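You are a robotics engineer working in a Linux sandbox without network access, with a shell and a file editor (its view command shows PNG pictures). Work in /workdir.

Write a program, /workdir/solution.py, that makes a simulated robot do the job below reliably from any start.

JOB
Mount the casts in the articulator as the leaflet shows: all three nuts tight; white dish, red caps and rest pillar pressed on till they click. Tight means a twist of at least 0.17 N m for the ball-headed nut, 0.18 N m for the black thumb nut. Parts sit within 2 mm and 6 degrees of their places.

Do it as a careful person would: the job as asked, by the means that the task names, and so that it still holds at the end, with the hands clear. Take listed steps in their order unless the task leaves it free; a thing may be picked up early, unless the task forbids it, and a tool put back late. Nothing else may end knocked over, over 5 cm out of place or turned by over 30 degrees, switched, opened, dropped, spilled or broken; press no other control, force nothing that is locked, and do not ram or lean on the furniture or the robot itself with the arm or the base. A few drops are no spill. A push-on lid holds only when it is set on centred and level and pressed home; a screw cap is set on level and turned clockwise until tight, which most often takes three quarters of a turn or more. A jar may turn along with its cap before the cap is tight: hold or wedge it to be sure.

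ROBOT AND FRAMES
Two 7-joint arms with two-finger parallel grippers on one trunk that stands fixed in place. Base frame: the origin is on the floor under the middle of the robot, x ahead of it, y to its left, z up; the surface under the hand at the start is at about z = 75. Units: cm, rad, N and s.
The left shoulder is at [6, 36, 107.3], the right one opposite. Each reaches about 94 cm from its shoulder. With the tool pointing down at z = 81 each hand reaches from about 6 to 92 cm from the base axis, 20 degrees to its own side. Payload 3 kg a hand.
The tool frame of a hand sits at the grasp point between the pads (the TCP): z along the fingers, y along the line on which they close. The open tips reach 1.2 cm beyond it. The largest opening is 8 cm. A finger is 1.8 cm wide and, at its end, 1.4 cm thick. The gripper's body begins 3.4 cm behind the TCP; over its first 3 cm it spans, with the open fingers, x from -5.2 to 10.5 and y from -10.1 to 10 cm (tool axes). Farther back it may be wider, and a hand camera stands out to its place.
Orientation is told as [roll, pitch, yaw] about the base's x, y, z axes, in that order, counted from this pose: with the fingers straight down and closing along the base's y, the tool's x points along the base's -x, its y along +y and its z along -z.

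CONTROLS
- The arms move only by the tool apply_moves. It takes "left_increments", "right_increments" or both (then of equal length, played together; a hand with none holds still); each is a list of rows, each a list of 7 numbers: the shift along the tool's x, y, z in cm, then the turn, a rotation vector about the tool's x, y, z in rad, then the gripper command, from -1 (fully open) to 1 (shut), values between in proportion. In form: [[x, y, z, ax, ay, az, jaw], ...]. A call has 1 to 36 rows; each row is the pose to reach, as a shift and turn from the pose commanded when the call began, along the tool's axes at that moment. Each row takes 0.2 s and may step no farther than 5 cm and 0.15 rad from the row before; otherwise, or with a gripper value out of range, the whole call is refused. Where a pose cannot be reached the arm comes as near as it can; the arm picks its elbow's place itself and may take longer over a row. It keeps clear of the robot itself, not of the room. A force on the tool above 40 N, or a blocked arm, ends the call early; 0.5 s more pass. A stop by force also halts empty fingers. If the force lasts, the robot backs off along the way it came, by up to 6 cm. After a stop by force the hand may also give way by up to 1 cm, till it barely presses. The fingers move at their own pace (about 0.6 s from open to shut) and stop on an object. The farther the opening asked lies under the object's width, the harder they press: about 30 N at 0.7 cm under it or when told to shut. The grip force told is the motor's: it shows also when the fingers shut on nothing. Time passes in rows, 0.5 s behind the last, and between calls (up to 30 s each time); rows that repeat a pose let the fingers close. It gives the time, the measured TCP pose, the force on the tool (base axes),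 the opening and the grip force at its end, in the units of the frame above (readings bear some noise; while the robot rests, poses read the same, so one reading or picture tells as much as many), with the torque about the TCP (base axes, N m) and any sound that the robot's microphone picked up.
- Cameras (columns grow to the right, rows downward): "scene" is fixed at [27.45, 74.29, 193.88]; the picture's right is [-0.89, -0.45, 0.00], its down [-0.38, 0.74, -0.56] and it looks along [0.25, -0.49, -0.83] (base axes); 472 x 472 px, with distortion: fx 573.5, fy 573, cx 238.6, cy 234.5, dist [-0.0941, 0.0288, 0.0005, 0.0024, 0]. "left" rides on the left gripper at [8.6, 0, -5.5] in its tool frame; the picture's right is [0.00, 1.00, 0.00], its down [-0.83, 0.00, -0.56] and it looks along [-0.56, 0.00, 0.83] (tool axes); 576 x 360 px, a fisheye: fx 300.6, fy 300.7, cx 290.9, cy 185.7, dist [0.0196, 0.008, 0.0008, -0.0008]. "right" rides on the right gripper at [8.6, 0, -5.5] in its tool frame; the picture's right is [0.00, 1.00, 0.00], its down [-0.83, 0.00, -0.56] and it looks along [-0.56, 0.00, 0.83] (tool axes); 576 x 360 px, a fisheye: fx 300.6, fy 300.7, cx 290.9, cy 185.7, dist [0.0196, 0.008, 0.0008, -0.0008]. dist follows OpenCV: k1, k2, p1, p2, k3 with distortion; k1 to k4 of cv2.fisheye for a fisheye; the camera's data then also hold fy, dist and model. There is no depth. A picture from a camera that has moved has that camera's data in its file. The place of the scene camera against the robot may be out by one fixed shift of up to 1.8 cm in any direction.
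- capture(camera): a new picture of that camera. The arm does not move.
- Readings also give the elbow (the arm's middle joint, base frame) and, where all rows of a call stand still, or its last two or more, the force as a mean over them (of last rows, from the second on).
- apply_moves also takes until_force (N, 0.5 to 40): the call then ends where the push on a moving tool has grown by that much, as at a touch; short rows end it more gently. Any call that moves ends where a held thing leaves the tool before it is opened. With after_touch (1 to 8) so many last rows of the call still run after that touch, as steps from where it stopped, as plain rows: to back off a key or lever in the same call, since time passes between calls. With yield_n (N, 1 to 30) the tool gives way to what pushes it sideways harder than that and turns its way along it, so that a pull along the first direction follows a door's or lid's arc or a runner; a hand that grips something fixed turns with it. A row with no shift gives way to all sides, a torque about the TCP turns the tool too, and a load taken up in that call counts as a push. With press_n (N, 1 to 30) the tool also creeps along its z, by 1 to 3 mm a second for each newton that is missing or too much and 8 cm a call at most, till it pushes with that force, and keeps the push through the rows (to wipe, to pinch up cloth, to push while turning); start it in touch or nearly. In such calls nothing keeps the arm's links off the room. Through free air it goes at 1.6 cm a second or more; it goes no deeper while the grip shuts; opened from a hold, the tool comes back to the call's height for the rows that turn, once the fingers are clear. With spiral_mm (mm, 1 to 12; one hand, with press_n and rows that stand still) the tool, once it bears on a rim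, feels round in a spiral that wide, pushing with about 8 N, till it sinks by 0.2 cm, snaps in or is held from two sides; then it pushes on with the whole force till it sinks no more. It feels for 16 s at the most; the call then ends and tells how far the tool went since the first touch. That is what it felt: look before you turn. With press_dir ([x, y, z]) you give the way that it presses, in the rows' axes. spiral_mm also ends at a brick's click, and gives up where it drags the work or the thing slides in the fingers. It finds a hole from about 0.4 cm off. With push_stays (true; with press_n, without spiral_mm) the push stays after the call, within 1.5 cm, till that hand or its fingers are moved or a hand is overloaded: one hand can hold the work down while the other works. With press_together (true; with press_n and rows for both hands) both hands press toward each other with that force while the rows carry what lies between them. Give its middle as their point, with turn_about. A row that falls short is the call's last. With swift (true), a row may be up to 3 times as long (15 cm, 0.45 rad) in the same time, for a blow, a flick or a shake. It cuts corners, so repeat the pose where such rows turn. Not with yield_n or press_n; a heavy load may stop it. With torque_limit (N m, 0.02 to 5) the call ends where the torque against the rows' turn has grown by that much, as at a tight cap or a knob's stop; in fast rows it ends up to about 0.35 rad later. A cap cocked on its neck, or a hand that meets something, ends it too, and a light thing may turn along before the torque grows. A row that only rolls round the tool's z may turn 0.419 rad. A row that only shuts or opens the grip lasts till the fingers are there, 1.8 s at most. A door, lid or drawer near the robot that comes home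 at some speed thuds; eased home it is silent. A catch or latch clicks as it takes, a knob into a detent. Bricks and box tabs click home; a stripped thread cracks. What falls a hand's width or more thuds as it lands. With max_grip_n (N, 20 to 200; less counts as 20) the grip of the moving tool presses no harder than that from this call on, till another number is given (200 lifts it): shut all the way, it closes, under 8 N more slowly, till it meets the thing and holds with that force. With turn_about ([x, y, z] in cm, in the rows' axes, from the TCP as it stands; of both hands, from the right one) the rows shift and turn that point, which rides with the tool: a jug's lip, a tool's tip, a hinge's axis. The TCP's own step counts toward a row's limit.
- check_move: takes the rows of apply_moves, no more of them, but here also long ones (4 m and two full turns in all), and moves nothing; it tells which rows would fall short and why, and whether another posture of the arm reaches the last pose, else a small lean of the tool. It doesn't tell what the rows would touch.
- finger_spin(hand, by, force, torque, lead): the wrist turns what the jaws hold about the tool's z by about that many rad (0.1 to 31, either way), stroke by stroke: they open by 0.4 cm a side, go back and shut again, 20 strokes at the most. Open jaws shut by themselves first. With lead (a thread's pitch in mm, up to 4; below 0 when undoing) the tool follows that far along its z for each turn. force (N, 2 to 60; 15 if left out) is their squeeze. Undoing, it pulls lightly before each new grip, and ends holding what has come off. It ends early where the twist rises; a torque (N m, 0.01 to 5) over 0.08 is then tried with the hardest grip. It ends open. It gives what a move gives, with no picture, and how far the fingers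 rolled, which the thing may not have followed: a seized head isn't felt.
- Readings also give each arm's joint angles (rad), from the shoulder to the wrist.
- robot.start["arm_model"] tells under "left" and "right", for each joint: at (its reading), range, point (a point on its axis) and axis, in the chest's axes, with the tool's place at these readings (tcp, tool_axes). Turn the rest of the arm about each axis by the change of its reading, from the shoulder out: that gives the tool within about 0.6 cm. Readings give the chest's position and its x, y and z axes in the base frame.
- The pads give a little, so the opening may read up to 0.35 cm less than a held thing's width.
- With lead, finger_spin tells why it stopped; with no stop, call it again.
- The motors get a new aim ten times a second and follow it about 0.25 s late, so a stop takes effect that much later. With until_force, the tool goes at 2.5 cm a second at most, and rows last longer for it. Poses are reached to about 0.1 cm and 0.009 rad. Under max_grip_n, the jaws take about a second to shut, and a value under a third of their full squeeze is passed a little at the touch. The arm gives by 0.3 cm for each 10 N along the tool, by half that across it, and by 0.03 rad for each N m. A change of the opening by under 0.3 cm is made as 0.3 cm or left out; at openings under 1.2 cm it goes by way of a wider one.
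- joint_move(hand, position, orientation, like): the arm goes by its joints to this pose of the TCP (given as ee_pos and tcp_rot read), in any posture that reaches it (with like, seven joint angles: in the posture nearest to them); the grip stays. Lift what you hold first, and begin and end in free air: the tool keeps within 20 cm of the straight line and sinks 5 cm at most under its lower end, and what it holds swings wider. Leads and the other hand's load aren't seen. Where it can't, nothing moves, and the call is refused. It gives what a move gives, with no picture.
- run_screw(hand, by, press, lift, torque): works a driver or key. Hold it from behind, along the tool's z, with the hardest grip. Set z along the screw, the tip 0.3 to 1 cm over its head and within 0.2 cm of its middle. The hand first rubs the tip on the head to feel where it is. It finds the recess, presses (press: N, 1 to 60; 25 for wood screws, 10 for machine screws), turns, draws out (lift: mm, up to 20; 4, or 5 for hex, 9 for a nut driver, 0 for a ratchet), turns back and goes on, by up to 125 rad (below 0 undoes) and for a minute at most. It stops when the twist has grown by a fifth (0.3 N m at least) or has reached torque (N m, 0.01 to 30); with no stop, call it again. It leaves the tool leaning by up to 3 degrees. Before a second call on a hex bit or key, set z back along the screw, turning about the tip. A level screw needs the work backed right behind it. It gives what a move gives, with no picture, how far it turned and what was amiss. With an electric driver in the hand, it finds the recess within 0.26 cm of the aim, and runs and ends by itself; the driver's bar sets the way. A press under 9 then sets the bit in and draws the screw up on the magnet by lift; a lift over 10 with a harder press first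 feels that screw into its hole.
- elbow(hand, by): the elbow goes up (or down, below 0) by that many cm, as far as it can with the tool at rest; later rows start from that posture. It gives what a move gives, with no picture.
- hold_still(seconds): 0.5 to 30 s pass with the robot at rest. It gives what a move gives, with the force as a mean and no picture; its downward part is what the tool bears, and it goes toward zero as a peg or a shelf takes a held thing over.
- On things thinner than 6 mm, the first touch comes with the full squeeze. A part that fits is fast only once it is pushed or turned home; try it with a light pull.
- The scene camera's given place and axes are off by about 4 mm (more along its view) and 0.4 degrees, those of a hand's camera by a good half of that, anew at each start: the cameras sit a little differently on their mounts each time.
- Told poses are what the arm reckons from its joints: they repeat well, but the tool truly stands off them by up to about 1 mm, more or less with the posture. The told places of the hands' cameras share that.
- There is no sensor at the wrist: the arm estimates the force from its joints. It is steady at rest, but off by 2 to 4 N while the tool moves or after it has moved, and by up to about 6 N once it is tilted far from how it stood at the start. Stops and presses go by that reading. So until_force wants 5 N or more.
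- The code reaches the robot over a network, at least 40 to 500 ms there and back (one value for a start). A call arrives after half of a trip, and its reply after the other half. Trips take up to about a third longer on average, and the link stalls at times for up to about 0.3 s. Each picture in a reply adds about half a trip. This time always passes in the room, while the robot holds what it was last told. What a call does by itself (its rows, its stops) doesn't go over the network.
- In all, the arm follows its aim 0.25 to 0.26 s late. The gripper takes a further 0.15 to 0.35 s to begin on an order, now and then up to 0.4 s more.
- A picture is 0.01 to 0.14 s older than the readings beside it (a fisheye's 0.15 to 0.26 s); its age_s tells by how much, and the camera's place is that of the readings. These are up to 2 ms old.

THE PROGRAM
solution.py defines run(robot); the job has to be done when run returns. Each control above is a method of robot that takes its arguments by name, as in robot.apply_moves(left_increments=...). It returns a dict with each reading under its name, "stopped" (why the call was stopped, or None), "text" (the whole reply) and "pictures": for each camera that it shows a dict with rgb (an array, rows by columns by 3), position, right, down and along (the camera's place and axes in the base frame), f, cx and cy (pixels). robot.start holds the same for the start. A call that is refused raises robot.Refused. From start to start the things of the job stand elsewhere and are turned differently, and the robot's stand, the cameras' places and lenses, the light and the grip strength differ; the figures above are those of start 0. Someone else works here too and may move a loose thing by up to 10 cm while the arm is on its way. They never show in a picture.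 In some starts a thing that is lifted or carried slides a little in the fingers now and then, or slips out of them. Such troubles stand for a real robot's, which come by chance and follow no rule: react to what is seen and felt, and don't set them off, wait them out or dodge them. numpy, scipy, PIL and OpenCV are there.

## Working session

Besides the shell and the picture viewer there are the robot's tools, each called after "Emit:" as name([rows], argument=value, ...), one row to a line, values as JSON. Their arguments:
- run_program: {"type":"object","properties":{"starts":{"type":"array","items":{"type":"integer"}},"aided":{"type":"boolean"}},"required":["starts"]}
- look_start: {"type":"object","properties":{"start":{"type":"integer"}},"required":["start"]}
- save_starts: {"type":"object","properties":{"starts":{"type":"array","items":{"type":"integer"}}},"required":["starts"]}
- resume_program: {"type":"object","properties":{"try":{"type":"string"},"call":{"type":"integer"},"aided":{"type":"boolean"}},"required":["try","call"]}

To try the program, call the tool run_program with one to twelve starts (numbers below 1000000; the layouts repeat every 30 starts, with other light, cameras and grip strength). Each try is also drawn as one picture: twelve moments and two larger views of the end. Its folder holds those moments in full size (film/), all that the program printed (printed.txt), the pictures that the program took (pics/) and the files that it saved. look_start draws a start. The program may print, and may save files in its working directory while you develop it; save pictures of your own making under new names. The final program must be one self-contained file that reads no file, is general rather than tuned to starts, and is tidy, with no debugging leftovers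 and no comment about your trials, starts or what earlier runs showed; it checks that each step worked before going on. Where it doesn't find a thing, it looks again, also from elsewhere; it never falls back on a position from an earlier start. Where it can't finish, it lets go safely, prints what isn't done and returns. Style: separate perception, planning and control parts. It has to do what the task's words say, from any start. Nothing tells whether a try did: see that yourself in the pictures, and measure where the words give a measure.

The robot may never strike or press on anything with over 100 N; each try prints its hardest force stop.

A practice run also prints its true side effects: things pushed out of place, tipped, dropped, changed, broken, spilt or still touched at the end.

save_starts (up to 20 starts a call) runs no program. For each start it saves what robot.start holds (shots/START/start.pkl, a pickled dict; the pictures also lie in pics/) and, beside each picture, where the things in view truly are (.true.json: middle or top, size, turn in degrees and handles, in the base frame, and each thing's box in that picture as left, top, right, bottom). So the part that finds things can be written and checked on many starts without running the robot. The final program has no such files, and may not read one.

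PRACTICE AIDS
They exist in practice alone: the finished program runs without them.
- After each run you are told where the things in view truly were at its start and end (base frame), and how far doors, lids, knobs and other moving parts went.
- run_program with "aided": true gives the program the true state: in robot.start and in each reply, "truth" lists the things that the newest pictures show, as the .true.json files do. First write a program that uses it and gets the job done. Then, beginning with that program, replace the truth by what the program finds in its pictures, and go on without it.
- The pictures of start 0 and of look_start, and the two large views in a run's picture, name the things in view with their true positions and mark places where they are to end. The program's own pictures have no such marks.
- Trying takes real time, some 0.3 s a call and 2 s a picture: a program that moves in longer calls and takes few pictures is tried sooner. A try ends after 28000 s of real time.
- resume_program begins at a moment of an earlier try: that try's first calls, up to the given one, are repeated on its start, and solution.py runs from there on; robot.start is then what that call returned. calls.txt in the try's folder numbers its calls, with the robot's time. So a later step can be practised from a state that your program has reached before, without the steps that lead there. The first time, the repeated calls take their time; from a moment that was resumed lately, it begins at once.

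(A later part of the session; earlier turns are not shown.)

```bash
cd /workdir; ls; ls runs | tail -12; wc -l src/*; cat dev/lib.py | head -120
```

```text
__pycache__
dev
pics
runs
shots
solution.py
src
start0
view
021_start13
021_start6
021_start7
021_start8
022_start103
022_start111
022_start97
022_start98
023_start103
023_start110
023_start93
023_start96
    15 src/00_head.py
   285 src/10_geometry.py
   271 src/20_parts.py
   276 src/30_camera.py
   167 src/35_desk.py
   374 src/40_finder.py
   250 src/50_kinematics.py
   386 src/55_plan.py
   175 src/60_arm.py
   159 src/70_lookout.py
   291 src/80_handler.py
   197 src/90_job.py
  2846 total
"""loads the source parts into one namespace for offline work"""
import glob, pickle, sys
for _f in sorted(glob.glob('/workdir/src/*.py')): exec(compile(open(_f).read(), _f, 'exec'), globals())
def gam(im, g=0.7): return np.clip(255 * (np.clip(im, 0, 255) / 255.) ** g, 0, 255).astype(np.uint8)
def oldpics(run, err=None):
    out = []; cams = {n: Camera(np.eye(4) if err is None else err[n]) for n in ('left', 'right')}
    for p in pickle.load(open(f'/workdir/runs/{run}/log.pkl', 'rb')):
        q = Picture(p, pose_at(p['tcp'], p['R']), p['width'], cams[p['hand']]); q.tag, q.hand, q.truth = p['tag'], p['hand'], p['truth']; out.append(q)
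    return out
def overlay(pic, items, n=400, half=None, blockers=(), centre=None, mask=False):
    """crop around the first item with the models' edge points; items: [(shape, pose)]"""
    if centre is None: centre = apply(items[0][1], items[0][0].middle)
    half = half or items[0][0].radius * 1.15
    c = pic.project(centre); h = half * 300 / np.linalg.norm(centre - pic.eye); s = n / (2 * h)
    M = np.array([[s, 0, n / 2 - s * c[0]], [0, s, n / 2 - s * c[1]]])
    src = pic.rgb * (0.7 + 0.3 * pic.clear[..., None]) if mask else pic.rgb
    im = np.ascontiguousarray(gam(cv2.warpAffine(src, M, (n, n), flags=cv2.INTER_CUBIC))[..., ::-1])
    for k, (shape, pose) in enumerate(items):
        e = EdgeSearch(shape, pose, pic, 3, list(blockers) + items[:k] + items[k + 1:])
        if not e.count: continue
        q = e.match(pose, 1.8)[2]
        for uv, w in zip(e.pixels * s + M[:, 2], q):
            cv2.circle(im, tuple(int(v) for v in np.round(uv * 8)), 9, (0, 255, 0) if w > 0.35 else (255, 0, 255), -1, cv2.LINE_AA, 3)
    return np.ascontiguousarray(im[::-1, ::-1])
def label(im, text): cv2.putText(im, str(text), (3, 14), 0, .45, (0, 0, 0), 3); cv2.putText(im, str(text), (3, 14), 0, .45, (0, 255, 255), 1); return im
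def sheet(ims, cols, path='/workdir/view/a.png'):
    ims = list(ims)
    while len(ims) % cols: ims.append(np.zeros_like(ims[0]))
    cv2.imwrite(path, np.vstack([np.hstack(ims[i:i + cols]) for i in range(0, len(ims), cols)]))
def plane_view(pic, pose, z, half, res, step=1):
    import cam
    n = int(2 * half / res); X, Y = np.meshgrid((np.arange(n) + .5) * res - half, half - (np.arange(n) + .5) * res)
    im = pic.sample(pic.rgb, pic.project(apply(pose, np.stack([X, Y, 0 * X + z], -1))))
    return cam.grid(np.ascontiguousarray(gam(im)[..., ::-1]), -half, -half, res, step, True)
def side_view(pic, pose, half, res, zc):
    import cam
    d = apply(inverse(pose), pic.eye); ex = unit(np.cross(UP, d * [1, 1, 0]))
    n = int(2 * half / res); X, Y = np.meshgrid((np.arange(n) + .5) * res - half, zc + half - (np.arange(n) + .5) * res)
    im = pic.sample(pic.rgb, pic.project(apply(pose, X[..., None] * ex + Y[..., None] * UP)))
    return cam.grid(np.ascontiguousarray(gam(im)[..., ::-1]), -half, -zc - half, res, .5, True)
def refine_dims(build, dims, sets, free=None, rounds=7, verbose=True, sig=0.15):
    """sets: list of dict(pose, pics, prior[, blockers]); refines dims and poses together"""
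    free = list(dims) if free is None else free; d0 = dict(dims); dims = dict(dims); anchors = [s['pose'].copy() for s in sets]
    for it in range(rounds):
        spread = [4, 3, 2, 1.5, 1.2, 1, 1, 1, 1, 1][it]; shape = build(**dims); alts = [build(**{**dims, k: dims[k] + 1e-4}) for k in free]
        n = len(free); N = np.zeros((n + 6 * len(sets),) * 2); b = np.zeros(len(N)); N[:n, :n] = np.eye(n) / sig ** 2; b[:n] = -np.array([dims[k] - d0[k] for k in free]) / sig ** 2; sc = []
        for j, s in enumerate(sets):
            pose = s['pose']; pivot = apply(pose, shape.middle); sl = slice(n + 6 * j, n + 6 * j + 6); N[sl, sl] += s['prior']
            b[sl] -= s['prior'] @ np.concatenate([pose[:3, 3] - anchors[j][:3, 3], turn_of(pose[:3, :3] @ anchors[j][:3, :3].T)])
            for pic in s['pics']:
                e = EdgeSearch(shape, pose, pic, 6, s.get('blockers', ()), limit=5000)
                if not e.count: continue
                P, miss, q = e.match(pose, spread); eye = apply(inverse(pose), pic.eye); J = np.zeros((e.count, len(N))); base = shape.edges_from(eye)[0]
                for k, a in enumerate(alts):
                    pts = a.edges_from(eye)[0]
                    if len(pts) == len(base): J[:, k] = (((pts - base)[e.index] / 1e-4) @ pose[:3, :3].T * e.gradient).sum(1)
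                J[:, sl] = np.hstack([e.gradient, np.cross(P - pivot, e.gradient)]); W = J * (q / (0.6 * spread) ** 2)[:, None]; N += W.T @ J; b += W.T @ miss; sc.append(q.mean())
        x = np.linalg.solve(N, b)
        for k, v in zip(free, x): dims[k] += v
        for j, s in enumerate(sets):
            st = x[n + 6 * j:n + 6 * j + 6]; s['pose'] = shifted(turned_about(s['pose'], turn(st[3:]), apply(s['pose'], shape.middle)), st[:3])
    if verbose: print(build.__name__, {k: round(float(v), 3) for k, v in dims.items()}, np.round(np.mean(sc), 2))
    return dims
def reply_pose(r, n): return pose_at(r[n + '_ee_pos'], Rotation.from_euler('xyz', r[n + '_tcp_rot']).as_matrix() @ DOWN)
def runpics(run, err=None):
    start, calls = pickle.load(open(f'/workdir/runs/{run}/calls.pkl', 'rb')); out = []; last = start; cams = {n: Camera(np.eye(4) if err is None else err[n]) for n in ('left', 'right')}
    for k, (name, kw, r) in enumerate(calls):
        if 'left_ee_pos' in r: last = r
        if name == 'capture' and kw['camera'] != 'scene':
            n = kw['camera']; q = Picture(r['pictures'][n], reply_pose(last, n), last[n + '_gripper_width'], cams[n]); q.hand, q.truth, q.call = n, r.get('truth'), k + 1; out.append(q)
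    return start, out
def alltruth(pics):
    out = []
    for p in pics:
        for t in p.truth or []:
            if not any(o['name'] == t['name'] and np.linalg.norm(np.subtract(o['centre'], t['centre'])) < 1 for o in out): out.append(t)
    return out
NAMES={'ball-headed nut':NUT,'black thumb nut':THUMB_NUT,'blue mounted cast':BLUE_CAST,'blue mounting plate':BLUE_PLATE,'cross brace':BRACE,'incisal pin':PIN,'lower articulator frame':LOWER,'orange mounting plate':ORANGE_PLATE,'red joint cap':CAP,'red wax bite':WAX,'square post':POST,'upper articulator frame':UPPER,'white incisal dish':DISH,'yellow mounted cast':YELLOW_CAST}
def tkind(t): return NAMES.get(t['name'],PILLAR)
def tpose(t):
    k=tkind(t); R=about_z(t['yaw']*DEG); m=k.shape.middle*[0,1,0] if k is not WAX else np.zeros(3)
    return pose_at(np.array([*t['centre'][:2],t['foot_top_z'][0]])-R@m,R)
def shotpics(s):
    import truth
    st=pickle.load(open(f'/workdir/shots/{s}/start.pkl','rb')); out=[]
    for n in('left','right'):
        p=Picture(st['pictures'][n],reply_pose(st,n),8.0,Camera()); p.hand=n; out.append(p)
    return st,out,truth.truth(s)
def showcalls(run,a,b):
    st,calls=pickle.load(open(f'/workdir/runs/{run}/calls.pkl','rb'))
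    for k in range(a-1,min(b,len(calls))):
        name,kw,r=calls[k]
        if name=='capture': print(k+1,'capture',kw['camera']); continue
        n='left' if 'left_increments' in kw or kw.get('hand')=='left' else 'right'; rows=kw.get(n+'_increments')
        print(k+1,n[0],len(rows) if rows else name,np.round(rows[-1],2).tolist() if rows else '',{a:(np.round(b,2).tolist() if not isinstance(b,str) else b) for a,b in kw.items() if 'incr' not in a},'->',r[n+'_ee_pos'],r[n+'_tcp_rot'],r[n+'_force'],r[n+'_gripper_width'],(r['stopped'] or '')[:60])
def loadcalls(run):
    f=open(f'/workdir/runs/{run}/calls.pks','rb'); start=pickle.load(f); calls=[]
    try:
        while True: calls.append(pickle.load(f))
    except Exception: pass
    return start,calls
class FakeRobot:
    def __init__(s,start): s.start=start
def ps(p): return f'[{p[0,3]:.2f} {p[1,3]:.2f} {p[2,3]:.2f} y{yaw_of(p)/DEG:.1f} t{tilt_of(p)/DEG:.1f}]'
KINDS={k.name:k for k in [LOWER]+[s.kind for s in LEAFLET]}
def freeze_scene(s):
    pp=lambda L:[(p.kind.name,p.pose,p.rating) for p in L]; d=s.desk
    return dict(desk=(d.front,d.right,d.left,d.mats,d.leaflet,d.rough),frame=s.frame.pose,loose=pp(s.loose),mounted=pp(s.mounted),holders=s.holders)
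def thaw(S):
    pp=lambda L:[Part(KINDS[n],p,r) for n,p,r in L]
    return Scene(Desk(*S['desk']),Part(LOWER,S['frame'],.5),pp(S['loose']),pp(S['mounted']),S['holders'],S['frame'])
def calllist(run,a,b,joints=False):
    st,calls=loadcalls(run)
    for k,name,kw,r in calls:
        if not a<=k<=b or name=='capture': continue
        n='left' if 'left_increments' in kw or kw.get('hand')=='left' else 'right'; rows=kw.get(n+'_increments')
        print(k,n[0],len(rows) if rows else name,f"t{r['t']:.0f}",np.round(r[n+'_ee_pos'],1).tolist(),np.round(np.array(r[n+'_tcp_rot'])/DEG).astype(int).tolist(),*([np.round(r[n+'_joint angles'],1).tolist(),np.round(r[n+'_elbow']).astype(int).tolist()] if joints else [r[n+'_force'],r[n+'_gripper_width']]),(r['stopped'] or '')[11:60])
def jointsel(run,n):
    st,calls=loadcalls(run); return [(k,r) for k,name,kw,r in calls if n+'_increments' in kw or kw.get('hand')==n]
def pics(run,calibrated=True):
```

```bash
cd /workdir; cat src/90_job.py
```

```text
# =============================================================================
# The job
# =============================================================================

class Job:
    """Goes through the leaflet, and tries again where a step goes wrong."""

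    ATTEMPTS = 8

    def __init__(self, robot):
        self.refused = robot.Refused
        self.arms = [Arm(robot, 'left'), Arm(robot, 'right')]
        self.lookout = Lookout(self.arms)
        self.scene = self.handler = self.fastener = self.fitting = None
        self.shunned = []       # grasps that have failed on a part as it lies now

    def persist(self, action, *arguments):
        """Carries the action out, starting it afresh after each setback."""
        self.shunned = []
        for _ in range(self.ATTEMPTS):
            try:
                return action(*arguments)
            except (Setback, self.refused) as setback:
                reason = str(setback)
                print(f'Trying again: {reason}.')
                self.free_hands()
        raise Failure(reason)

    def free_hands(self):
        """Puts back what is still held."""
        handler = self.handler
        if handler and handler.load:
            try:
                handler.put_back()
            except (Setback, self.refused):
                handler.give_up_load()

    def take(self, part, plan, clearing=True):
        """Looks at the part and picks it up for the move that `plan` asks of a planner. Returns that move."""
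        def move_of(arms):
            return plan(Planner(arms, self.scene, part, self.shunned))

        if part.rating < TRUSTED:
            self.lookout.search(part)
        move = move_of(self.arms)
        for _ in range(2):
            arm = move.arm if move else self.arms[int(part.middle[1] < 0)]
            pictures = self.lookout.inspect(arm, part, part.pose @ move.grasp if move else arm.pose)
            move = move_of([arm]) or move_of(self.arms)
            if move and move.arm is arm:
                self.shunned.append((arm.name, (part.pose @ move.grasp)[:3, :3]))
                self.handler.pick(part, move, pictures)
                self.shunned.pop()
                return move
        if clearing:
            self.make_room(part, plan)
        raise Setback(f'the hands had no room to move the {part.kind.name}')

    def make_room(self, part, plan):
        """Moves away the loose part that shuts this one in, or else pushes this one into the open."""
        blocker = part_that_blocks(self.arms, self.scene, part, plan)
        shove = None if blocker or part.in_holder else shove_for(self.arms, self.scene, part)
        if blocker:
            self.move_aside(blocker, clearing=False)
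        elif shove:
            self.handler.shove(part, shove)

    def move_aside(self, part, clearing=True):
        self.stop_over(self.take(part, Planner.stopover, clearing))

    def stop_over(self, move):
        self.handler.set_down(move.target @ move.grasp, move.settled)
        self.shunned = []

    def start(self):
        self.lookout.survey()
        self.scene = self.lookout.scene
        self.handler, self.fastener = Handler(self.lookout), Fastener(self.scene)

    def set_up(self):
        """Step 1: the lower frame stands where both arms reach it, with room around it."""
        scene = self.scene
        if scene.frame.rating < TRUSTED:
            self.lookout.search(scene.frame)
        site = scene.site = choose_site(self.arms, scene)
        for _ in scene.loose:
            part = part_in_the_way(self.arms, scene)
            if part is None:
                break
            self.move_aside(part)
        if site is not scene.frame.pose:
            move = self.take(scene.frame, lambda planner: planner.direct(site))
            self.handler.set_down(move.target @ move.grasp, site)
        for arm in sorted(self.arms, key=lambda arm: arm.parked):
            self.lookout.calibrate(arm)
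        if gap_between(scene.frame.pose, site)[0] > 2.5:
            raise Setback('the lower frame does not stand where it should')

    def fetch(self, step):
        """Takes up a part for the step, by way of the desk where it has to be turned upright or handed over."""
        scene = self.scene
        parts = [part for part in scene.loose if part.kind is step.kind]
        part = min(parts, key=lambda part: (part.rating < TRUSTED, np.linalg.norm(part.middle - scene.frame.middle)))
        for stops in range(6):
            scene.site = scene.frame.pose
            place = shifted(scene.site @ scene.place_of(step), -PRESS_GIVE * step.clicks * UP)
            move = self.take(part, lambda planner: planner.toward(place, step.twist > 0, stops))
            if move.settled is None:
                return
            self.stop_over(move)
        raise Setback(f'the {step.kind.name} could not be turned upright')

    def put_in(self, step):
        self.fetch(step)
        self.fitting = self.handler.insert(step)
        try:
            if step.twist:
                self.fastener.start_thread(self.fitting)
            elif step.clicks:
                self.fastener.press_home(self.fitting)
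        finally:
            self.handler.let_go()

    def mount(self, step):
        """Puts the step's part in, makes it fast and checks it."""
        scene, fastener = self.scene, self.fastener
        if scene.frame.rating < TRUSTED:
            self.lookout.relocate()
        if not self.fitting:
            self.put_in(step)
        fitting = self.fitting
        if step.twist:
            fastener.screw_down(fitting)
        elif step.clicks and not fitting.fast:
            fastener.poke_home(fitting)
        fit = self.lookout.measure_mounted(fitting.arm, step, fitting.part, fitting.place)
        if not self.is_done(fitting, fit):
            self.prepare_retry(fitting, fit)
            raise Setback(f'the {step.kind.name} is not home')
        if step.kind is THUMB_NUT and not fitting.squared:
            fastener.square_plate(fitting)
            return self.mount(step)
        measured = blend(fitting.place, fit.pose, 0.5 * sits_right(step.kind, fit, fitting.place))
        scene.mount(fitting.part, squared(measured, step.place[2]))
        self.fitting = None

    @staticmethod
    def is_done(fitting, fit):
        step, right = fitting.step, sits_right(fitting.step.kind, fit, fitting.place)
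        if step.twist:
            return fitting.fast and (right or fit.score < FITTING)
        return fitting.fast if step.clicks else right

    def prepare_retry(self, fitting, fit):
        """A nut that sits on its thread stays there to be turned on; any other part is to be taken up again."""
        step = fitting.step
        aside, height = offset_from(step.kind, fit, fitting.place)
        if not (step.twist and fit.score > FITTING and aside < 0.5):
            fitting.part.pose, self.fitting = self.scene.frame.pose @ fit.pose, None
        elif height > step.entry - 0.15:
            self.fastener.restart_thread(fitting)

    def plumb_pin(self):
        step = next(step for step in LEAFLET if step.kind is PIN)
        arm = min(self.arms, key=lambda arm: arm.parked)
        above = self.fastener.across(arm, np.add(step.place, 16 * UP), np.pi / 2)
        self.lookout.track([self.lookout.look_from(arm, above)], self.scene.seat_of(step))
        self.fastener.plumb(arm, step)

    def work(self):
        self.persist(self.start)
        self.persist(self.set_up)
        for step in LEAFLET:
            self.persist(self.mount, step)
        self.persist(self.plumb_pin)

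    def withdraw(self):
        self.free_hands()
        for arm in self.arms:
            try:
                arm.park(self.scene and obstacles_of(self.scene))
            except (Setback, self.refused) as setback:
                print(f'The {arm.name} arm is not parked: {setback}.')


def run(robot):
    job = Job(robot)
    try:
        job.work()
        print('The casts are mounted.')
    except Failure as failure:
        left = [step.kind.name for step in LEAFLET[len(job.scene.mounted) if job.scene else 0:]]
        print(f'Stopped: {failure}. Not done: {", ".join(left) or "setting the pin plumb"}.')
    finally:
        job.withdraw()
```

```bash
cd /workdir; cat src/80_handler.py
```

```text
# =============================================================================
# Control: handling the parts
# =============================================================================

@dataclass
class Load:
    """A part in the fingers."""
    part: Part
    move: Move
    hold: np.ndarray        # its pose in the tool's axes
    origin: np.ndarray      # the tool's pose when it was taken

    @property
    def pose(self):
        return self.move.arm.pose @ self.hold

    @property
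    def body(self):
        return self.part.kind.shape, self.hold

    @property
    def lost(self):
        arm = self.move.arm
        return arm.opening < max(self.move.width - 0.6, 0.15) or arm.grip_force < 5


@dataclass
class Fitting:
    """A part that has been put into the articulator, and is yet to be made fast and checked."""
    step: Step
    part: Part
    arm: Arm
    place: np.ndarray       # in the lower frame's axes
    yaw: float              # of the tool when the part met its seat
    fast: bool = False      # whether it has clicked, or has been turned tight
    squared: bool = False   # whether the plate that the thumb nut holds has been set square


class Handler:
    """Picks parts up, sets them down and puts them into the articulator."""

    SEATED = 0.27           # how far over its place a part may stop and count as seated

    def __init__(self, lookout):
        self.lookout, self.scene, self.load = lookout, lookout.scene, None

    def pick(self, part, move, pictures):
        arm, kind = move.arm, part.kind
        clearance = apply(part.pose, kind.shape.corners)[:, 2].max() + 2.6 - (part.pose @ move.grasp)[2, 3]
        arm.aim_jaws(move.opening)
        arm.travel(raised(part.pose @ move.grasp, clearance), obstacles_of(self.scene))
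        self.lookout.recheck(arm, part, pictures)
        tool = part.pose @ move.grasp
        arm.hover(raised(tool, clearance - 0.7))
        if arm.lower(tool, step=0.5, force=10) and gap_between(arm.pose, tool)[0] > 0.35:
            arm.go([raised(tool, clearance)])
            raise Setback(f'the fingers met something over the {kind.name}')
        arm.set_jaws(0.0, max_grip_n=kind.squeeze)
        if abs(arm.opening - move.width) > 0.45:
            arm.set_jaws(move.opening)
            arm.go([raised(tool, clearance)])
            raise Setback(f'the fingers did not close right on the {kind.name}')
        hold = inverse(arm.pose) @ part.pose
        hold[1, 3] -= apply(hold, move.grasp[:3, 3])[1]
        self.load = Load(part, move, hold, arm.pose)
        arm.go([shifted(arm.pose, UP * (3.6 if part.in_holder else 1.5))], step=1.0)

    def shove(self, part, shove):
        arm = shove.arm
        self.lookout.park(but=arm)
        arm.aim_jaws(0.0)
        arm.travel(shifted(shove.start, 5 * UP), obstacles_of(self.scene))
        arm.hover(shifted(shove.start, 3.5 * UP))
        if not arm.lower(shove.start, step=0.5):
            arm.lower(shove.end, step=0.5)
            part.pose = shifted(part.pose, (arm.pose - shove.start)[:3, 3] * [1, 1, 0])
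        arm.rise(5.0)

    def check_grip(self):
        if self.load.lost:
            raise Setback(f'the {self.load.part.kind.name} has slipped out of the fingers')

    def carry(self, tool):
        self.check_grip()
        self.load.move.arm.travel(tool, obstacles_of(self.scene, self.load.part), self.load.body)
        self.check_grip()

    def let_go(self):
        """Opens the fingers, and takes them up clear of the part."""
        load, arm = self.load, self.load.move.arm
        load.part.pose = load.pose
        arm.set_jaws(min(8.0, load.move.width + RELEASE_SPARE))
        self.load = None
        arm.rise(apply(load.part.pose, load.part.kind.shape.corners)[:, 2].max() + 4.5 - arm.pose[2, 3])

    def set_down(self, tool, settled, sag=0.0):
        """Lowers the load, at this pose of the tool, till it stands. It may hang lower by the sag."""
        part, arm = self.load.part, self.load.move.arm
        self.carry(shifted(tool, UP * (sag + (3.8 if part.in_holder else 1.5))))
        arm.lower(shifted(tool, -0.8 * UP), step=0.3, force=7)
        self.let_go()
        part.pose = settled

    def put_back(self):
        """Takes the load back to where it lay. One that has slipped may have been caught again at its very end."""
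        load, arm = self.load, self.load.move.arm
        settled, sag = load.origin @ load.hold, 0.0
        if load.lost:
            arm.set_jaws(0.0)
            load.move = replace(load.move, width=arm.opening)
            self.check_grip()
            sag = FINGERTIP - apply(load.hold, load.part.kind.shape.corners)[:, 2].min()
            load.hold = shifted(load.hold, sag * UP)
        self.set_down(load.origin, settled, sag)

    def give_up_load(self):
        """Sets the load on whatever is under it, if it is still held. It is next looked for on the desk there."""
        load, arm, kind = self.load, self.load.move.arm, self.load.part.kind
        if not load.lost:
            arm.lower(shifted(arm.pose, (TABLE_Z - arm.pose[2, 3]) * UP), step=0.5)
        place = apply(load.pose, kind.shape.middle)
        load.part.pose = pose_at([*place[:2], self.scene.desk.level(place)]) @ kind.rests[-1 if kind.slender else 0]
        self.load = None
        arm.set_jaws(min(8.0, load.move.width + RELEASE_SPARE))
        arm.rise(3.0)

    def tool_for(self, step, turned, lift=0.0):
        """The tool's pose that holds the load this far over its place."""
        return shifted(self.scene.frame.pose @ self.scene.place_of(step) @ turned @ inverse(self.load.hold), UP * lift)

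    def height_over(self, step):
        return apply(inverse(self.scene.frame.pose), self.load.pose[:3, 3])[2] - step.place[2]

    def sight(self, step, turned):
        """Brings the load over its place, and measures both the load and the place on the way down."""
        load, arm, frame, seen = self.load, self.load.move.arm, self.scene.frame, []
        high = max(step.entry + 4, TABLE_Z + 11 - self.tool_for(step, turned)[2, 3])
        lifts, gripped = [high, step.entry + 0.9], load.hold
        for _ in range(5):
            lift = lifts.pop(0)
            if seen:
                arm.go([self.tool_for(step, turned, lift)], step=2.0, rest=1)
                self.check_grip()
            else:
                self.carry(self.tool_for(step, turned, lift))
            picture, before = arm.picture(), frame.pose
            fit = fit_held(step.kind, gripped, picture)
            if fit.score < 0.6 * FITTING or shows_hollow(step.kind, flipped(step.kind, fit.pose), [picture]):
                raise Setback(f'the {step.kind.name} has turned in the fingers')
            load.hold = inverse(picture.tool) @ fit.pose
            if gap_between(load.hold, gripped)[0] > 0.25:
                gripped = load.hold
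            seen.append(picture.masked(step.kind.shape, fit.pose))
            if not self.lookout.track(seen, self.scene.seat_of(step)):
                lifts, seen = [high + 10, high, step.entry + 0.9], []
            elif gap_between(before, frame.pose)[0] > 1.0:
                lifts, seen = [high, step.entry + 0.9], []
            elif not lifts:
                return
        frame.rating = 0.0
        raise Setback('the articulator is not where it was')

    def insert(self, step):
        """Brings the load into its seat, or onto its thread, where the fingers still hold it."""
        load, arm = self.load, self.load.move.arm
        turned = squared(inverse(self.scene.frame.pose) @ load.move.target, 0.0)
        turned[:3, 3] = 0
        for shift in (0.0, 0.0, 0.15, -0.15):
            self.sight(step, turned)
            if step.twist and tilt_of(load.hold @ pose_at([0, 0, 0], DOWN)) > 5 * DEG:
                raise Setback(f'the {step.kind.name} sits askew in the fingers')
            goal = shifted(self.tool_for(step, turned), shift * unit(arm.pose[:3, 0] * [1, 1, 0]))
            arm.hover(shifted(goal, UP * (step.entry + 0.3)))
            arm.clicked = False
            arm.lower(shifted(goal, -0.4 * UP), step=0.2 if step.entry < 3 else 0.35)
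            self.check_grip()
            if self.height_over(step) < step.entry + 0.35 if step.twist else self.feel_home(step):
                return Fitting(step, load.part, arm, self.scene.place_of(step) @ turned, arm.yaw)
            arm.go([shifted(arm.pose, UP * (step.entry + 1.5 - self.height_over(step)))], step=1.0)
        raise Setback(f'the {step.kind.name} did not go into its place')

    def feel_home(self, step):
        """Works a load that has stopped short down into its seat. Returns whether it is there."""
        arm, limit = self.load.move.arm, self.SEATED + 0.1 * step.clicks
        for _ in range(3):
            height = self.height_over(step)
            if height > limit and not arm.clicked:
                arm.press(10, [arm.aim] * 3, spiral_mm=3)
            if self.height_over(step) > height - 0.15:
                break
        return arm.clicked or self.height_over(step) <= limit


class Fastener:
    """Presses, screws and rights parts that sit in the articulator."""

    THREAD_PITCH = 0.125
    NUT_LEVEL = 1.75        # of the TCP over a nut's place: the fingertips stay clear of what the nut clamps

    def __init__(self, scene):
        self.scene = scene

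    def over(self, fitting, height, turned=0.0):
        """The tool on the part's axis, this far over its place."""
        return tool_pose(apply(self.scene.frame.pose @ fitting.place, height * UP), fitting.yaw + turned)

    def across(self, arm, place, bearing):
        """The tool at a place of the articulator, with its pads closing along a bearing of the lower frame."""
        frame = self.scene.frame.pose
        tools = np.array([tool_pose(apply(frame, place), yaw_of(frame) + bearing + side * np.pi / 2) for side in (1, -1)])
        return tools[np.argmin(arm.kinematics.strain(tools) + 0.1 * np.abs(arm.kinematics.estimate(tools)[1] - arm.joints[6]))]

    def come_to(self, arm, tool, opening):
        arm.aim_jaws(opening)
        arm.travel(shifted(tool, 3.5 * UP), obstacles_of(self.scene))
        arm.settle(tool)

    def twist(self, arm, tool, width, angle):
        """Grips a part with the tool at this pose, turns it anticlockwise by the angle and lets go."""
        self.come_to(arm, tool, width + 1.2)
        arm.set_jaws(0.0, max_grip_n=200)
        arm.follow([turned_about(arm.aim, about_z(angle), tool[:3, 3])], spin=0.05, rest=1)
        arm.set_jaws(width + RELEASE_SPARE)
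        arm.rise(3.5)

    def press_home(self, fitting):
        """Pushes harder and harder till the part clicks; the last push is the hardest that the arm allows."""
        arm = fitting.arm
        for force in (20, 27, 30):
            if not arm.clicked:
                arm.press(force)
        if not arm.clicked:
            arm.lower(shifted(arm.pose, -2.0 * UP), step=0.06, force=33)
        fitting.fast = arm.clicked

    def poke_home(self, fitting):
        """The same with the shut fingertips on top of the part."""
        arm, top = fitting.arm, fitting.step.kind.shape.corners[:, 2].max() + FINGERTIP
        self.come_to(arm, self.over(fitting, top + fitting.step.entry + 0.5), 0.0)
        if arm.lower(self.over(fitting, top - 0.5)):
            self.press_home(fitting)
        arm.rise(4.5)

    def start_thread(self, fitting):
        """Turns the nut that the fingers hold under a light push, so that the thread takes it."""
        arm, axis = fitting.arm, self.over(fitting, 0.0)[:3, 3]
        arm.press(7, [arm.aim] * 3)
        angles = [*np.linspace(0, FIRST_TURN, 26)[1:], FIRST_TURN]
        arm.press(7, [turned_about(arm.aim, about_z(-angle), axis) for angle in angles], torque_limit=0.3)

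    def restart_thread(self, fitting):
        """Turns a nut that the thread has not taken back, and starts it anew."""
        arm, height, width = fitting.arm, fitting.step.entry + 1.1, fitting.step.kind.grips[0].width
        self.come_to(arm, self.over(fitting, height, -FIRST_TURN), width + 1.2)
        arm.set_jaws(0.0, max_grip_n=200)
        arm.follow([self.over(fitting, height, angle) for angle in np.linspace(-FIRST_TURN, 0, 3)])
        self.start_thread(fitting)
        arm.set_jaws(width + RELEASE_SPARE)
        arm.rise(4.5)

    def screw_down(self, fitting):
        """Spins a nut that is started on its thread till its twist is well over what is asked.

        Weak pads slip before that; the last round then makes sure of a smaller margin.
        """
        arm, step, tool = fitting.arm, fitting.step, self.over(fitting, self.NUT_LEVEL)
        self.come_to(arm, tool, step.kind.grips[0].width + 1.2)
        for margin in (1.45, 1.45, 1.45, 1.45, 1.1):
            arm.settle(tool)
            stopped = arm.spin(4 * np.pi, margin * step.twist, self.THREAD_PITCH)
            if stopped:
                break
        fitting.fast = 'torque' in (stopped or '')
        arm.set_jaws(step.kind.grips[0].width + 1.2)
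        arm.rise(5.0)

    def square_plate(self, fitting):
        """Undoes the thumb nut a little, and turns back the orange plate, which the thread drags to the end of its play."""
        arm, plate = fitting.arm, self.scene.mounted_part(ORANGE_PLATE)
        fitting.fast = False
        self.twist(arm, self.over(fitting, self.NUT_LEVEL - 0.15, -1.5), THUMB_NUT.grips[0].width, 50 * DEG)
        self.twist(arm, self.across(arm, apply(plate.pose, 1.35 * UP), 0.0), ORANGE_PLATE.grips[0].width, 8 * DEG)
        fitting.squared = True

    def plumb(self, arm, step):
        """Sets the pin upright in its guide: the pads square its head one way, then the other."""
        grip = step.kind.grips[0]
        for bearing in (np.pi / 2, 0.0):
            self.twist(arm, self.across(arm, apply(self.scene.place_of(step), grip.point) + 0.45 * UP, bearing), grip.width, 0.0)
```

```bash
cd /workdir; cat src/20_parts.py
```

```text
# =============================================================================
# The parts. Each has its origin in the middle of its underside, as mounted:
# z up, y toward the articulator's hinge.
# =============================================================================

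HINGE_X, HINGE_Y, NOSE_Y = 4.6, 5.6, -6.2
PALE = ('white', 'metal')
CAST_BASE = mirrored([(0.6, -3.15), (1.6, -2.75), (2.52, -1.72), (2.9, -0.15), (2.9, 2.2), (2.5, 2.55)])
ARCH = [(0.0, -1.82), (0.85, -1.56), (1.48, -0.93), (1.89, -0.12), (2.12, 0.75), (2.23, 1.64), (2.26, 2.54)]


def arch(offset, count):
    """Points of the dental arch's middle line, moved outward by the offset."""
    knots = np.vstack([np.array(ARCH[:0:-1]) * [-1, 1], ARCH])
    line = CubicSpline(np.linspace(0, 1, len(knots)), knots)
    share = np.linspace(0, 1, count)
    return line(share) + offset * unit(line(share, 1))[:, ::-1] * [1, -1]


def with_arch(shape, inner, outer, low, high):
    inside, outside = arch(inner, 9), arch(outer, 9)
    for k in range(8):
        shape.body(np.vstack([inside[k:k + 2], outside[k:k + 2]]), low, high)
    return shape


def with_key(shape, low, half=0.7):
    return shape.prism(rectangle(half, half), low, low + 0.62, rectangle(0.54, 0.54))


def lower_frame():
    half = [(1.8, -7.78), (3.3, -1.0), (3.3, 3.92), (5.8, 3.92), (6.22, 4.1), (6.4, 4.52), (6.4, 6.71),
            (6.22, 7.13), (5.8, 7.31)]
    shape = Shape().painted('dark').loop(mirrored(half), 0.3).loop(mirrored(half), 1.55)
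    shape.body(mirrored(half[:3]), 0.0, 1.55).body(mirrored(half[3:]), 0.0, 1.55)
    for x in (-HINGE_X, HINGE_X):
        shape.prism(rectangle(1.2, 1.2, x, HINGE_Y), 1.55, 3.1).loop(rectangle(0.62, 0.62, x, HINGE_Y), 3.1)
    shape.painted().prism(rectangle(0.65, 0.65), 1.55, 2.22, rectangle(0.545, 0.545))
    return shape.round(0.42, 1.55, 2.22, 0, NOSE_Y)


def dish():
    return Shape(0.12).painted(*PALE).round(1.4, 0, 1.4).ring(1.24, 1.4).ring(0.45, 0)


def post():
    shape = Shape().prism(rectangle(0.5, 0.5), 0, 1.45).prism(rectangle(0.8, 0.8), 1.45, 6.9)
    return shape.painted(*PALE).body(rectangle(0.8, 0.8), 6.85, 6.9).round(0.38, 6.9, 8.6)


def post_ends():
    return Shape(0.1).prism(rectangle(0.5, 0.5), 0, 1.45).body(rectangle(0.8, 0.8), 1.45, 6.9).round(0.38, 6.9, 8.6)


def brace():
    shape = Shape().painted('dark').prism(rectangle(5.83, 1.0), 0, 0.78)
    return shape.ring(0.545, 0.78, HINGE_X).ring(0.545, 0.78, -HINGE_X)


def ball_nut():
    shape = Shape(0.12).painted('brass').round(1.23, 0, 1.02).ring(0.42, 0)
    return shape.painted().round(0.29, 1.02, 2.0, rims=(True, False)).ball(0.526, 2.357)


def plate(colour):
    return with_key(Shape().painted(colour).round(2.6, 0, 1.0), 1.0)


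def yellow_cast():
    shape = Shape().painted('yellow').round(2.5, 0.0, 1.27, rims=(True, False)).prism(CAST_BASE, 1.27, 2.11)
    return with_arch(shape, -0.5, 0.5, 2.11, 3.7)


def wax_bite():
    shape = with_arch(Shape().painted('red'), -0.683, 0.683, 0.0, 1.1)
    for side in (-1, 1):
        wall = arch(side * 0.683, 49)
        shape.curve(wall, 0.0).curve(wall, 1.1).curve(arch(side * 0.477, 49), 1.1)
        for end in wall[[0, -1]]:
            shape.line([*end, 0.0], [*end, 1.1])
    return shape


def blue_cast():
    shape = with_arch(Shape().painted('teal'), -0.5, 0.5, 0.0, 1.58).prism(CAST_BASE, 1.58, 2.43)
    return with_key(shape.painted(*PALE).round(2.5, 2.43, 3.75), 3.75, 0.72)


def upper_frame():
    half = [(1.51, -7.4), (1.51, 4.27), (5.9, 4.27), (5.9, 6.9)]
    shape = Shape().painted(*PALE).loop(mirrored(half), 0.0).loop(mirrored(half), 1.0).loop(rectangle(0.75, 0.75), 1.0)
    shape.body(mirrored(half[:2]), 0.0, 1.0).body(mirrored(half[2:]), 0.0, 1.0).painted()
    for x in (-HINGE_X, HINGE_X):
        shape.round(0.845, 1.0, 1.45, x, HINGE_Y).ring(0.6, 1.45, x, HINGE_Y)
    return shape.round(0.8, 1.0, 2.0, 0, NOSE_Y).ring(0.37, 2.0, 0, NOSE_Y).round(0.4, 1.0, 1.66, 0, HINGE_Y)


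def pin():
    return Shape(0.15).round(0.33, 0, 11.1, rims=(False, False)).painted('dark').round(0.68, 11.1, 12.5)


def thumb_nut():
    return Shape(0.12).painted('dark').round(1.475, 0, 1.28).ring(0.31, 1.28)


def cap():
    shape = Shape(0.12).painted('red').round(1.12, 0, 1.09, rims=(True, False)).ring(0.88, 0)
    return shape.round(1.12, 1.09, 1.4, top=0.91, rims=(False, True)).ring(1.12, 1.09, faint=(0, 0.6))


def pillar():
    shape = Shape(0.12).painted(*PALE, 'mirror').round(0.69, 0, 2.98, rims=(True, False)).ring(0.53, 0)
    shape.painted('dark').round(0.735, 2.98, 3.55, rims=(True, False)).ring(0.735, 3.55, faint=(0, 0.64))
    return shape.round(0.735, 3.55, 3.88, top=0.49, rims=(False, False)).ring(0.49, 3.88, faint=(0.64, np.pi / 2))


@dataclass(frozen=True)
class Grip:
    """Where the pads may hold a part: the point between them, and the ways they close (none: all round)."""
    point: tuple
    width: float
    bearings: tuple = ()
    rise: float = 0.0       # of the line on which they close


def wall_grips():
    """Grips on the wax bite's wall. One pad stands inside the arch, where it bears with its edges."""
    inside, grips = arch(-0.683, 200), []
    for outer, inner in zip(*(arch(offset, 13)[2:11] for offset in (0.683, -0.683))):
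        way = unit(inner - outer)
        along, aside = (inside - outer) @ way, (inside - outer) @ [-way[1], way[0]]
        width, bearing = along[(np.abs(aside) < 0.9) & (along < 2.6)].max(), np.arctan2(way[1], way[0])
        grips.append(Grip((*(outer + way * width / 2), 0.75), width, (bearing, bearing + np.pi)))
    return tuple(grips)


TILT_STEP = 2.5 * DEG
TILTS = np.arange(144) * TILT_STEP


@dataclass(frozen=True, eq=False)
class Kind:
    name: str
    shape: Shape
    colours: tuple              # by which it is looked for
    grips: tuple
    symmetry: int = 1           # equal positions in a turn about z; 0 for a round part
    reversible: bool = False    # fits either way up
    slender: bool = False       # comes in a holder
    stands: bool = True         # whether it can be left upright on the desk
    squeeze: float = 200.0      # the hardest grip that it is given
    hollow: float = 0.0         # radius of a hollow in its underside, where only that tells which way up it lies
    ends: Shape = None          # the edges that tell its two ends apart, where these look much alike
    polished: bool = False      # its flanks mirror the desk while it stands, and show its colours when it lies
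    makeshift: tuple = ()       # further grips, good only to fetch it from an awkward spot

    def laid(self, tilt, bearing):
        """The part's pose on the level z = 0, tilted about the line on which pads of this bearing close."""
        axes = about_y(tilt) @ about_z(-np.pi / 2 - bearing)
        points = self.shape.corners @ axes.T
        return pose_at(-np.append((axes @ self.shape.middle)[:2], points[:, 2].min()), axes)

    @lru_cache(None)
    def settling(self, bearing):
        """For each of the TILTS, the number of the tilt at which the part comes to rest when let go; -1 if in doubt."""
        heights = [apply(self.laid(tilt, bearing), self.shape.centroid)[2] for tilt in TILTS]
        numbers = np.arange(len(TILTS))
        ends = (numbers + np.argmin([np.roll(heights, 1), heights, np.roll(heights, -1)], 0) - 1) % len(TILTS)
        for _ in range(7):
            ends = ends[ends]
        firm = (np.roll(ends, 4) == numbers) & (np.roll(ends, -4) == numbers)
        return np.where(firm[ends] | (ends == 0), ends, -1)

    @cached_property
    def rests(self):
        """The poses in which the part lies stable, the upright one first."""
        bearing = (self.grips[0].bearings or (0.0,))[0]
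        limit = 91 if self.reversible else 360 if self.symmetry == 1 else 181
        return [self.laid(TILTS[k], bearing) for k in np.unique(self.settling(bearing)) if k >= 0 and TILTS[k] < limit * DEG]


ACROSS, LENGTHWISE = (0.0, np.pi), (np.pi / 2, -np.pi / 2)
PLATE_GRIPS = (Grip((0, 0, 0.55), 5.2), Grip((0, 0, 0.72), 5.2))

LOWER = Kind('lower frame', lower_frame(), ('dark',), (Grip((0, 1.6, 1.0), 6.6, ACROSS),))
DISH = Kind('white dish', dish(), PALE, tuple(Grip((0, 0, z), 2.8) for z in (0.8, 1.05, 0.4)), 0)
POST = Kind('post', post(), PALE, tuple(Grip((0, 0, z), 1.6, ACROSS + LENGTHWISE) for z in (6.0, 4.3, 2.4)), 4,
            slender=True, stands=False, ends=post_ends(), polished=True)
BRACE = Kind('brace', brace(), ('dark',), tuple(Grip((0, 0, z), 2.0, LENGTHWISE) for z in (0.4, 0.58)), 2, reversible=True,
             makeshift=tuple(Grip((x, 0, 0.58), 2.0, LENGTHWISE) for x in (-2.0, 2.0, -4.0, 4.0)))
NUT = Kind('ball-headed nut', ball_nut(), ('brass',), (Grip((0, 0, 0.55), 2.46), Grip((0, 0, 0.8), 2.46)), 0)
BLUE_PLATE = Kind('blue plate', plate('blue'), ('blue',), PLATE_GRIPS, 4)
YELLOW_CAST = Kind('yellow cast', yellow_cast(), ('yellow',), (Grip((0, 0.7, 1.7), 5.8, ACROSS),))
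WAX = Kind('wax bite', wax_bite(), ('red',), tuple(Grip((0, 1.4, z), 5.8, ACROSS) for z in (0.6, 0.78)),
           squeeze=20.0, makeshift=wall_grips())
BLUE_CAST = Kind('blue cast', blue_cast(), PALE, (Grip((0, 0.7, 2.1), 5.8, ACROSS), Grip((0, 0, 3.2), 5.0)))
ORANGE_PLATE = Kind('orange plate', plate('orange').painted().round(0.29, 1.62, 2.85), ('orange',), PLATE_GRIPS, 4)
UPPER = Kind('upper frame', upper_frame(), PALE, tuple(Grip((0, 1.9, z), 3.0, ACROSS) for z in (0.55, 0.72)),
             makeshift=(*(Grip((0, y, 0.72), 3.0, ACROSS) for y in (-1.5, -4.5)),
                        *(Grip((x, 5.58, 0.72), 2.63, LENGTHWISE) for x in (-2.9, 2.9, -4.6, 4.6))))
PIN = Kind('pin', pin(), ('dark',), (Grip((0, 0, 11.8), 1.36), *(Grip((0, 0, z), 0.66) for z in (7.5, 4.0))), 0,
           slender=True, stands=False)
THUMB_NUT = Kind('thumb nut', thumb_nut(), ('dark',), (Grip((0, 0, 0.7), 2.95), Grip((0, 0, 0.95), 2.95)), 0, reversible=True)
CAP = Kind('red cap', cap(), ('red',), tuple(Grip((0, 0, z), 2.25) for z in (0.65, 0.9, 0.35)), 0, hollow=0.88)
PILLAR = Kind('rest pillar', pillar(), PALE + ('dark',), (Grip((0, 0, 2.9), 1.38), Grip((0, 0, 2.2), 1.38)), 0,
              makeshift=tuple(Grip((0, 0, 1.94), 3.88, (0.0,), rise) for rise in LENGTHWISE))


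@dataclass(frozen=True)
class Step:
    """The mounting of one part."""
    kind: Kind
    place: tuple            # of its origin, in the lower frame's axes
    entry: float            # how far over that place it meets its seat
    seat: Kind = LOWER      # the part that guides it
    clicks: bool = False
    twist: float = 0.0      # N m from which it is tight, if it is screwed down


SIDES = (-HINGE_X, HINGE_X)
LEAFLET = (
    Step(DISH, (0, NOSE_Y, 1.6), 0.7, clicks=True),
    *(Step(POST, (x, HINGE_Y, 1.7), 1.5) for x in SIDES),
    Step(BRACE, (0, HINGE_Y, 8.58), 1.75),
    *(Step(NUT, (x, HINGE_Y, 9.38), 0.87, POST, twist=0.17) for x in SIDES),
    Step(BLUE_PLATE, (0, 0, 1.6), 0.7),
    Step(YELLOW_CAST, (0, 0, 2.6), 0.62, BLUE_PLATE),
    Step(WAX, (0, -0.5, 5.87), 0.55, YELLOW_CAST),
    Step(BLUE_CAST, (0, 0, 6.53), 0.6, WAX),
    Step(ORANGE_PLATE, (0, 0, 10.25), 0.7, BLUE_CAST),
    Step(UPPER, (0, 0, 11.3), 2.0),
    Step(PIN, (0, NOSE_Y, 2.82), 10.6, UPPER),
    Step(THUMB_NUT, (0, 0, 12.32), 0.63, UPPER, twist=0.18),
    *(Step(CAP, (x, HINGE_Y, 12.33), 0.55, UPPER, clicks=True) for x in SIDES),
    Step(PILLAR, (0, HINGE_Y, 12.32), 0.75, UPPER, clicks=True),
)


# The robot's hand, in the tool's axes.

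FINGERTIP = 1.2         # how far the fingers reach beyond the TCP
PALM_ROWS = 12          # rows of a hand camera's picture that its own palm fills


def finger_bodies(opening):
    """The fingers as convex bodies."""
    bodies = []
    for side in (-1, 1):
        def band(inner, outer, half_x):
            return rectangle(half_x, (outer - inner) / 2, 0, side * (opening + inner + outer) / 2)
        pad, wrist = band(0, 1.5, 0.9), band(1.2, 3.2, 1.1)
        for (lower, low), (upper, high) in (((pad, 1.22), (pad, -0.55)), ((band(0.8, 1.6, 0.92), -0.3), (wrist, -2.3)),
                                            ((wrist, -2.3), (wrist, -3.6))):
            bodies.append(np.vstack([at_height(lower, low), at_height(upper, high)]))
    return bodies


@lru_cache(16)
def finger_marks(opening):
    """Those edges of the pads that the hand's own camera sees well."""
    shape = Shape(0.1).body(rectangle(0.1, 0.1), -9.0, -8.9)
    x, near, far = 0.735, -0.566, 1.14
    for a, b in (((x, 0.1, near), (x, 1.076, near)), ((x, 0.1, far), (x, 1.566, far)), ((x, 1.076, near), (x, 1.076, far)),
                 ((-x, 0.1, near), (-x, 0.876, near)), ((x, 1.566, far), (x, 1.566, 0)),
                 ((-x, -0.02, near), (-x, -0.02, 0.034)), ((-x, -0.02, far), (-x, -0.02, 0.64)),
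                 ((-x, -0.02, far), (-0.25, -0.02, far)), ((0.25, -0.02, far), (x, -0.02, far))):
        for side in (-1, 1):
            shape.line(*((np.array(p) + [0, opening / 2, 0]) * [1, side, 1] for p in (a, b)))
    return shape
```

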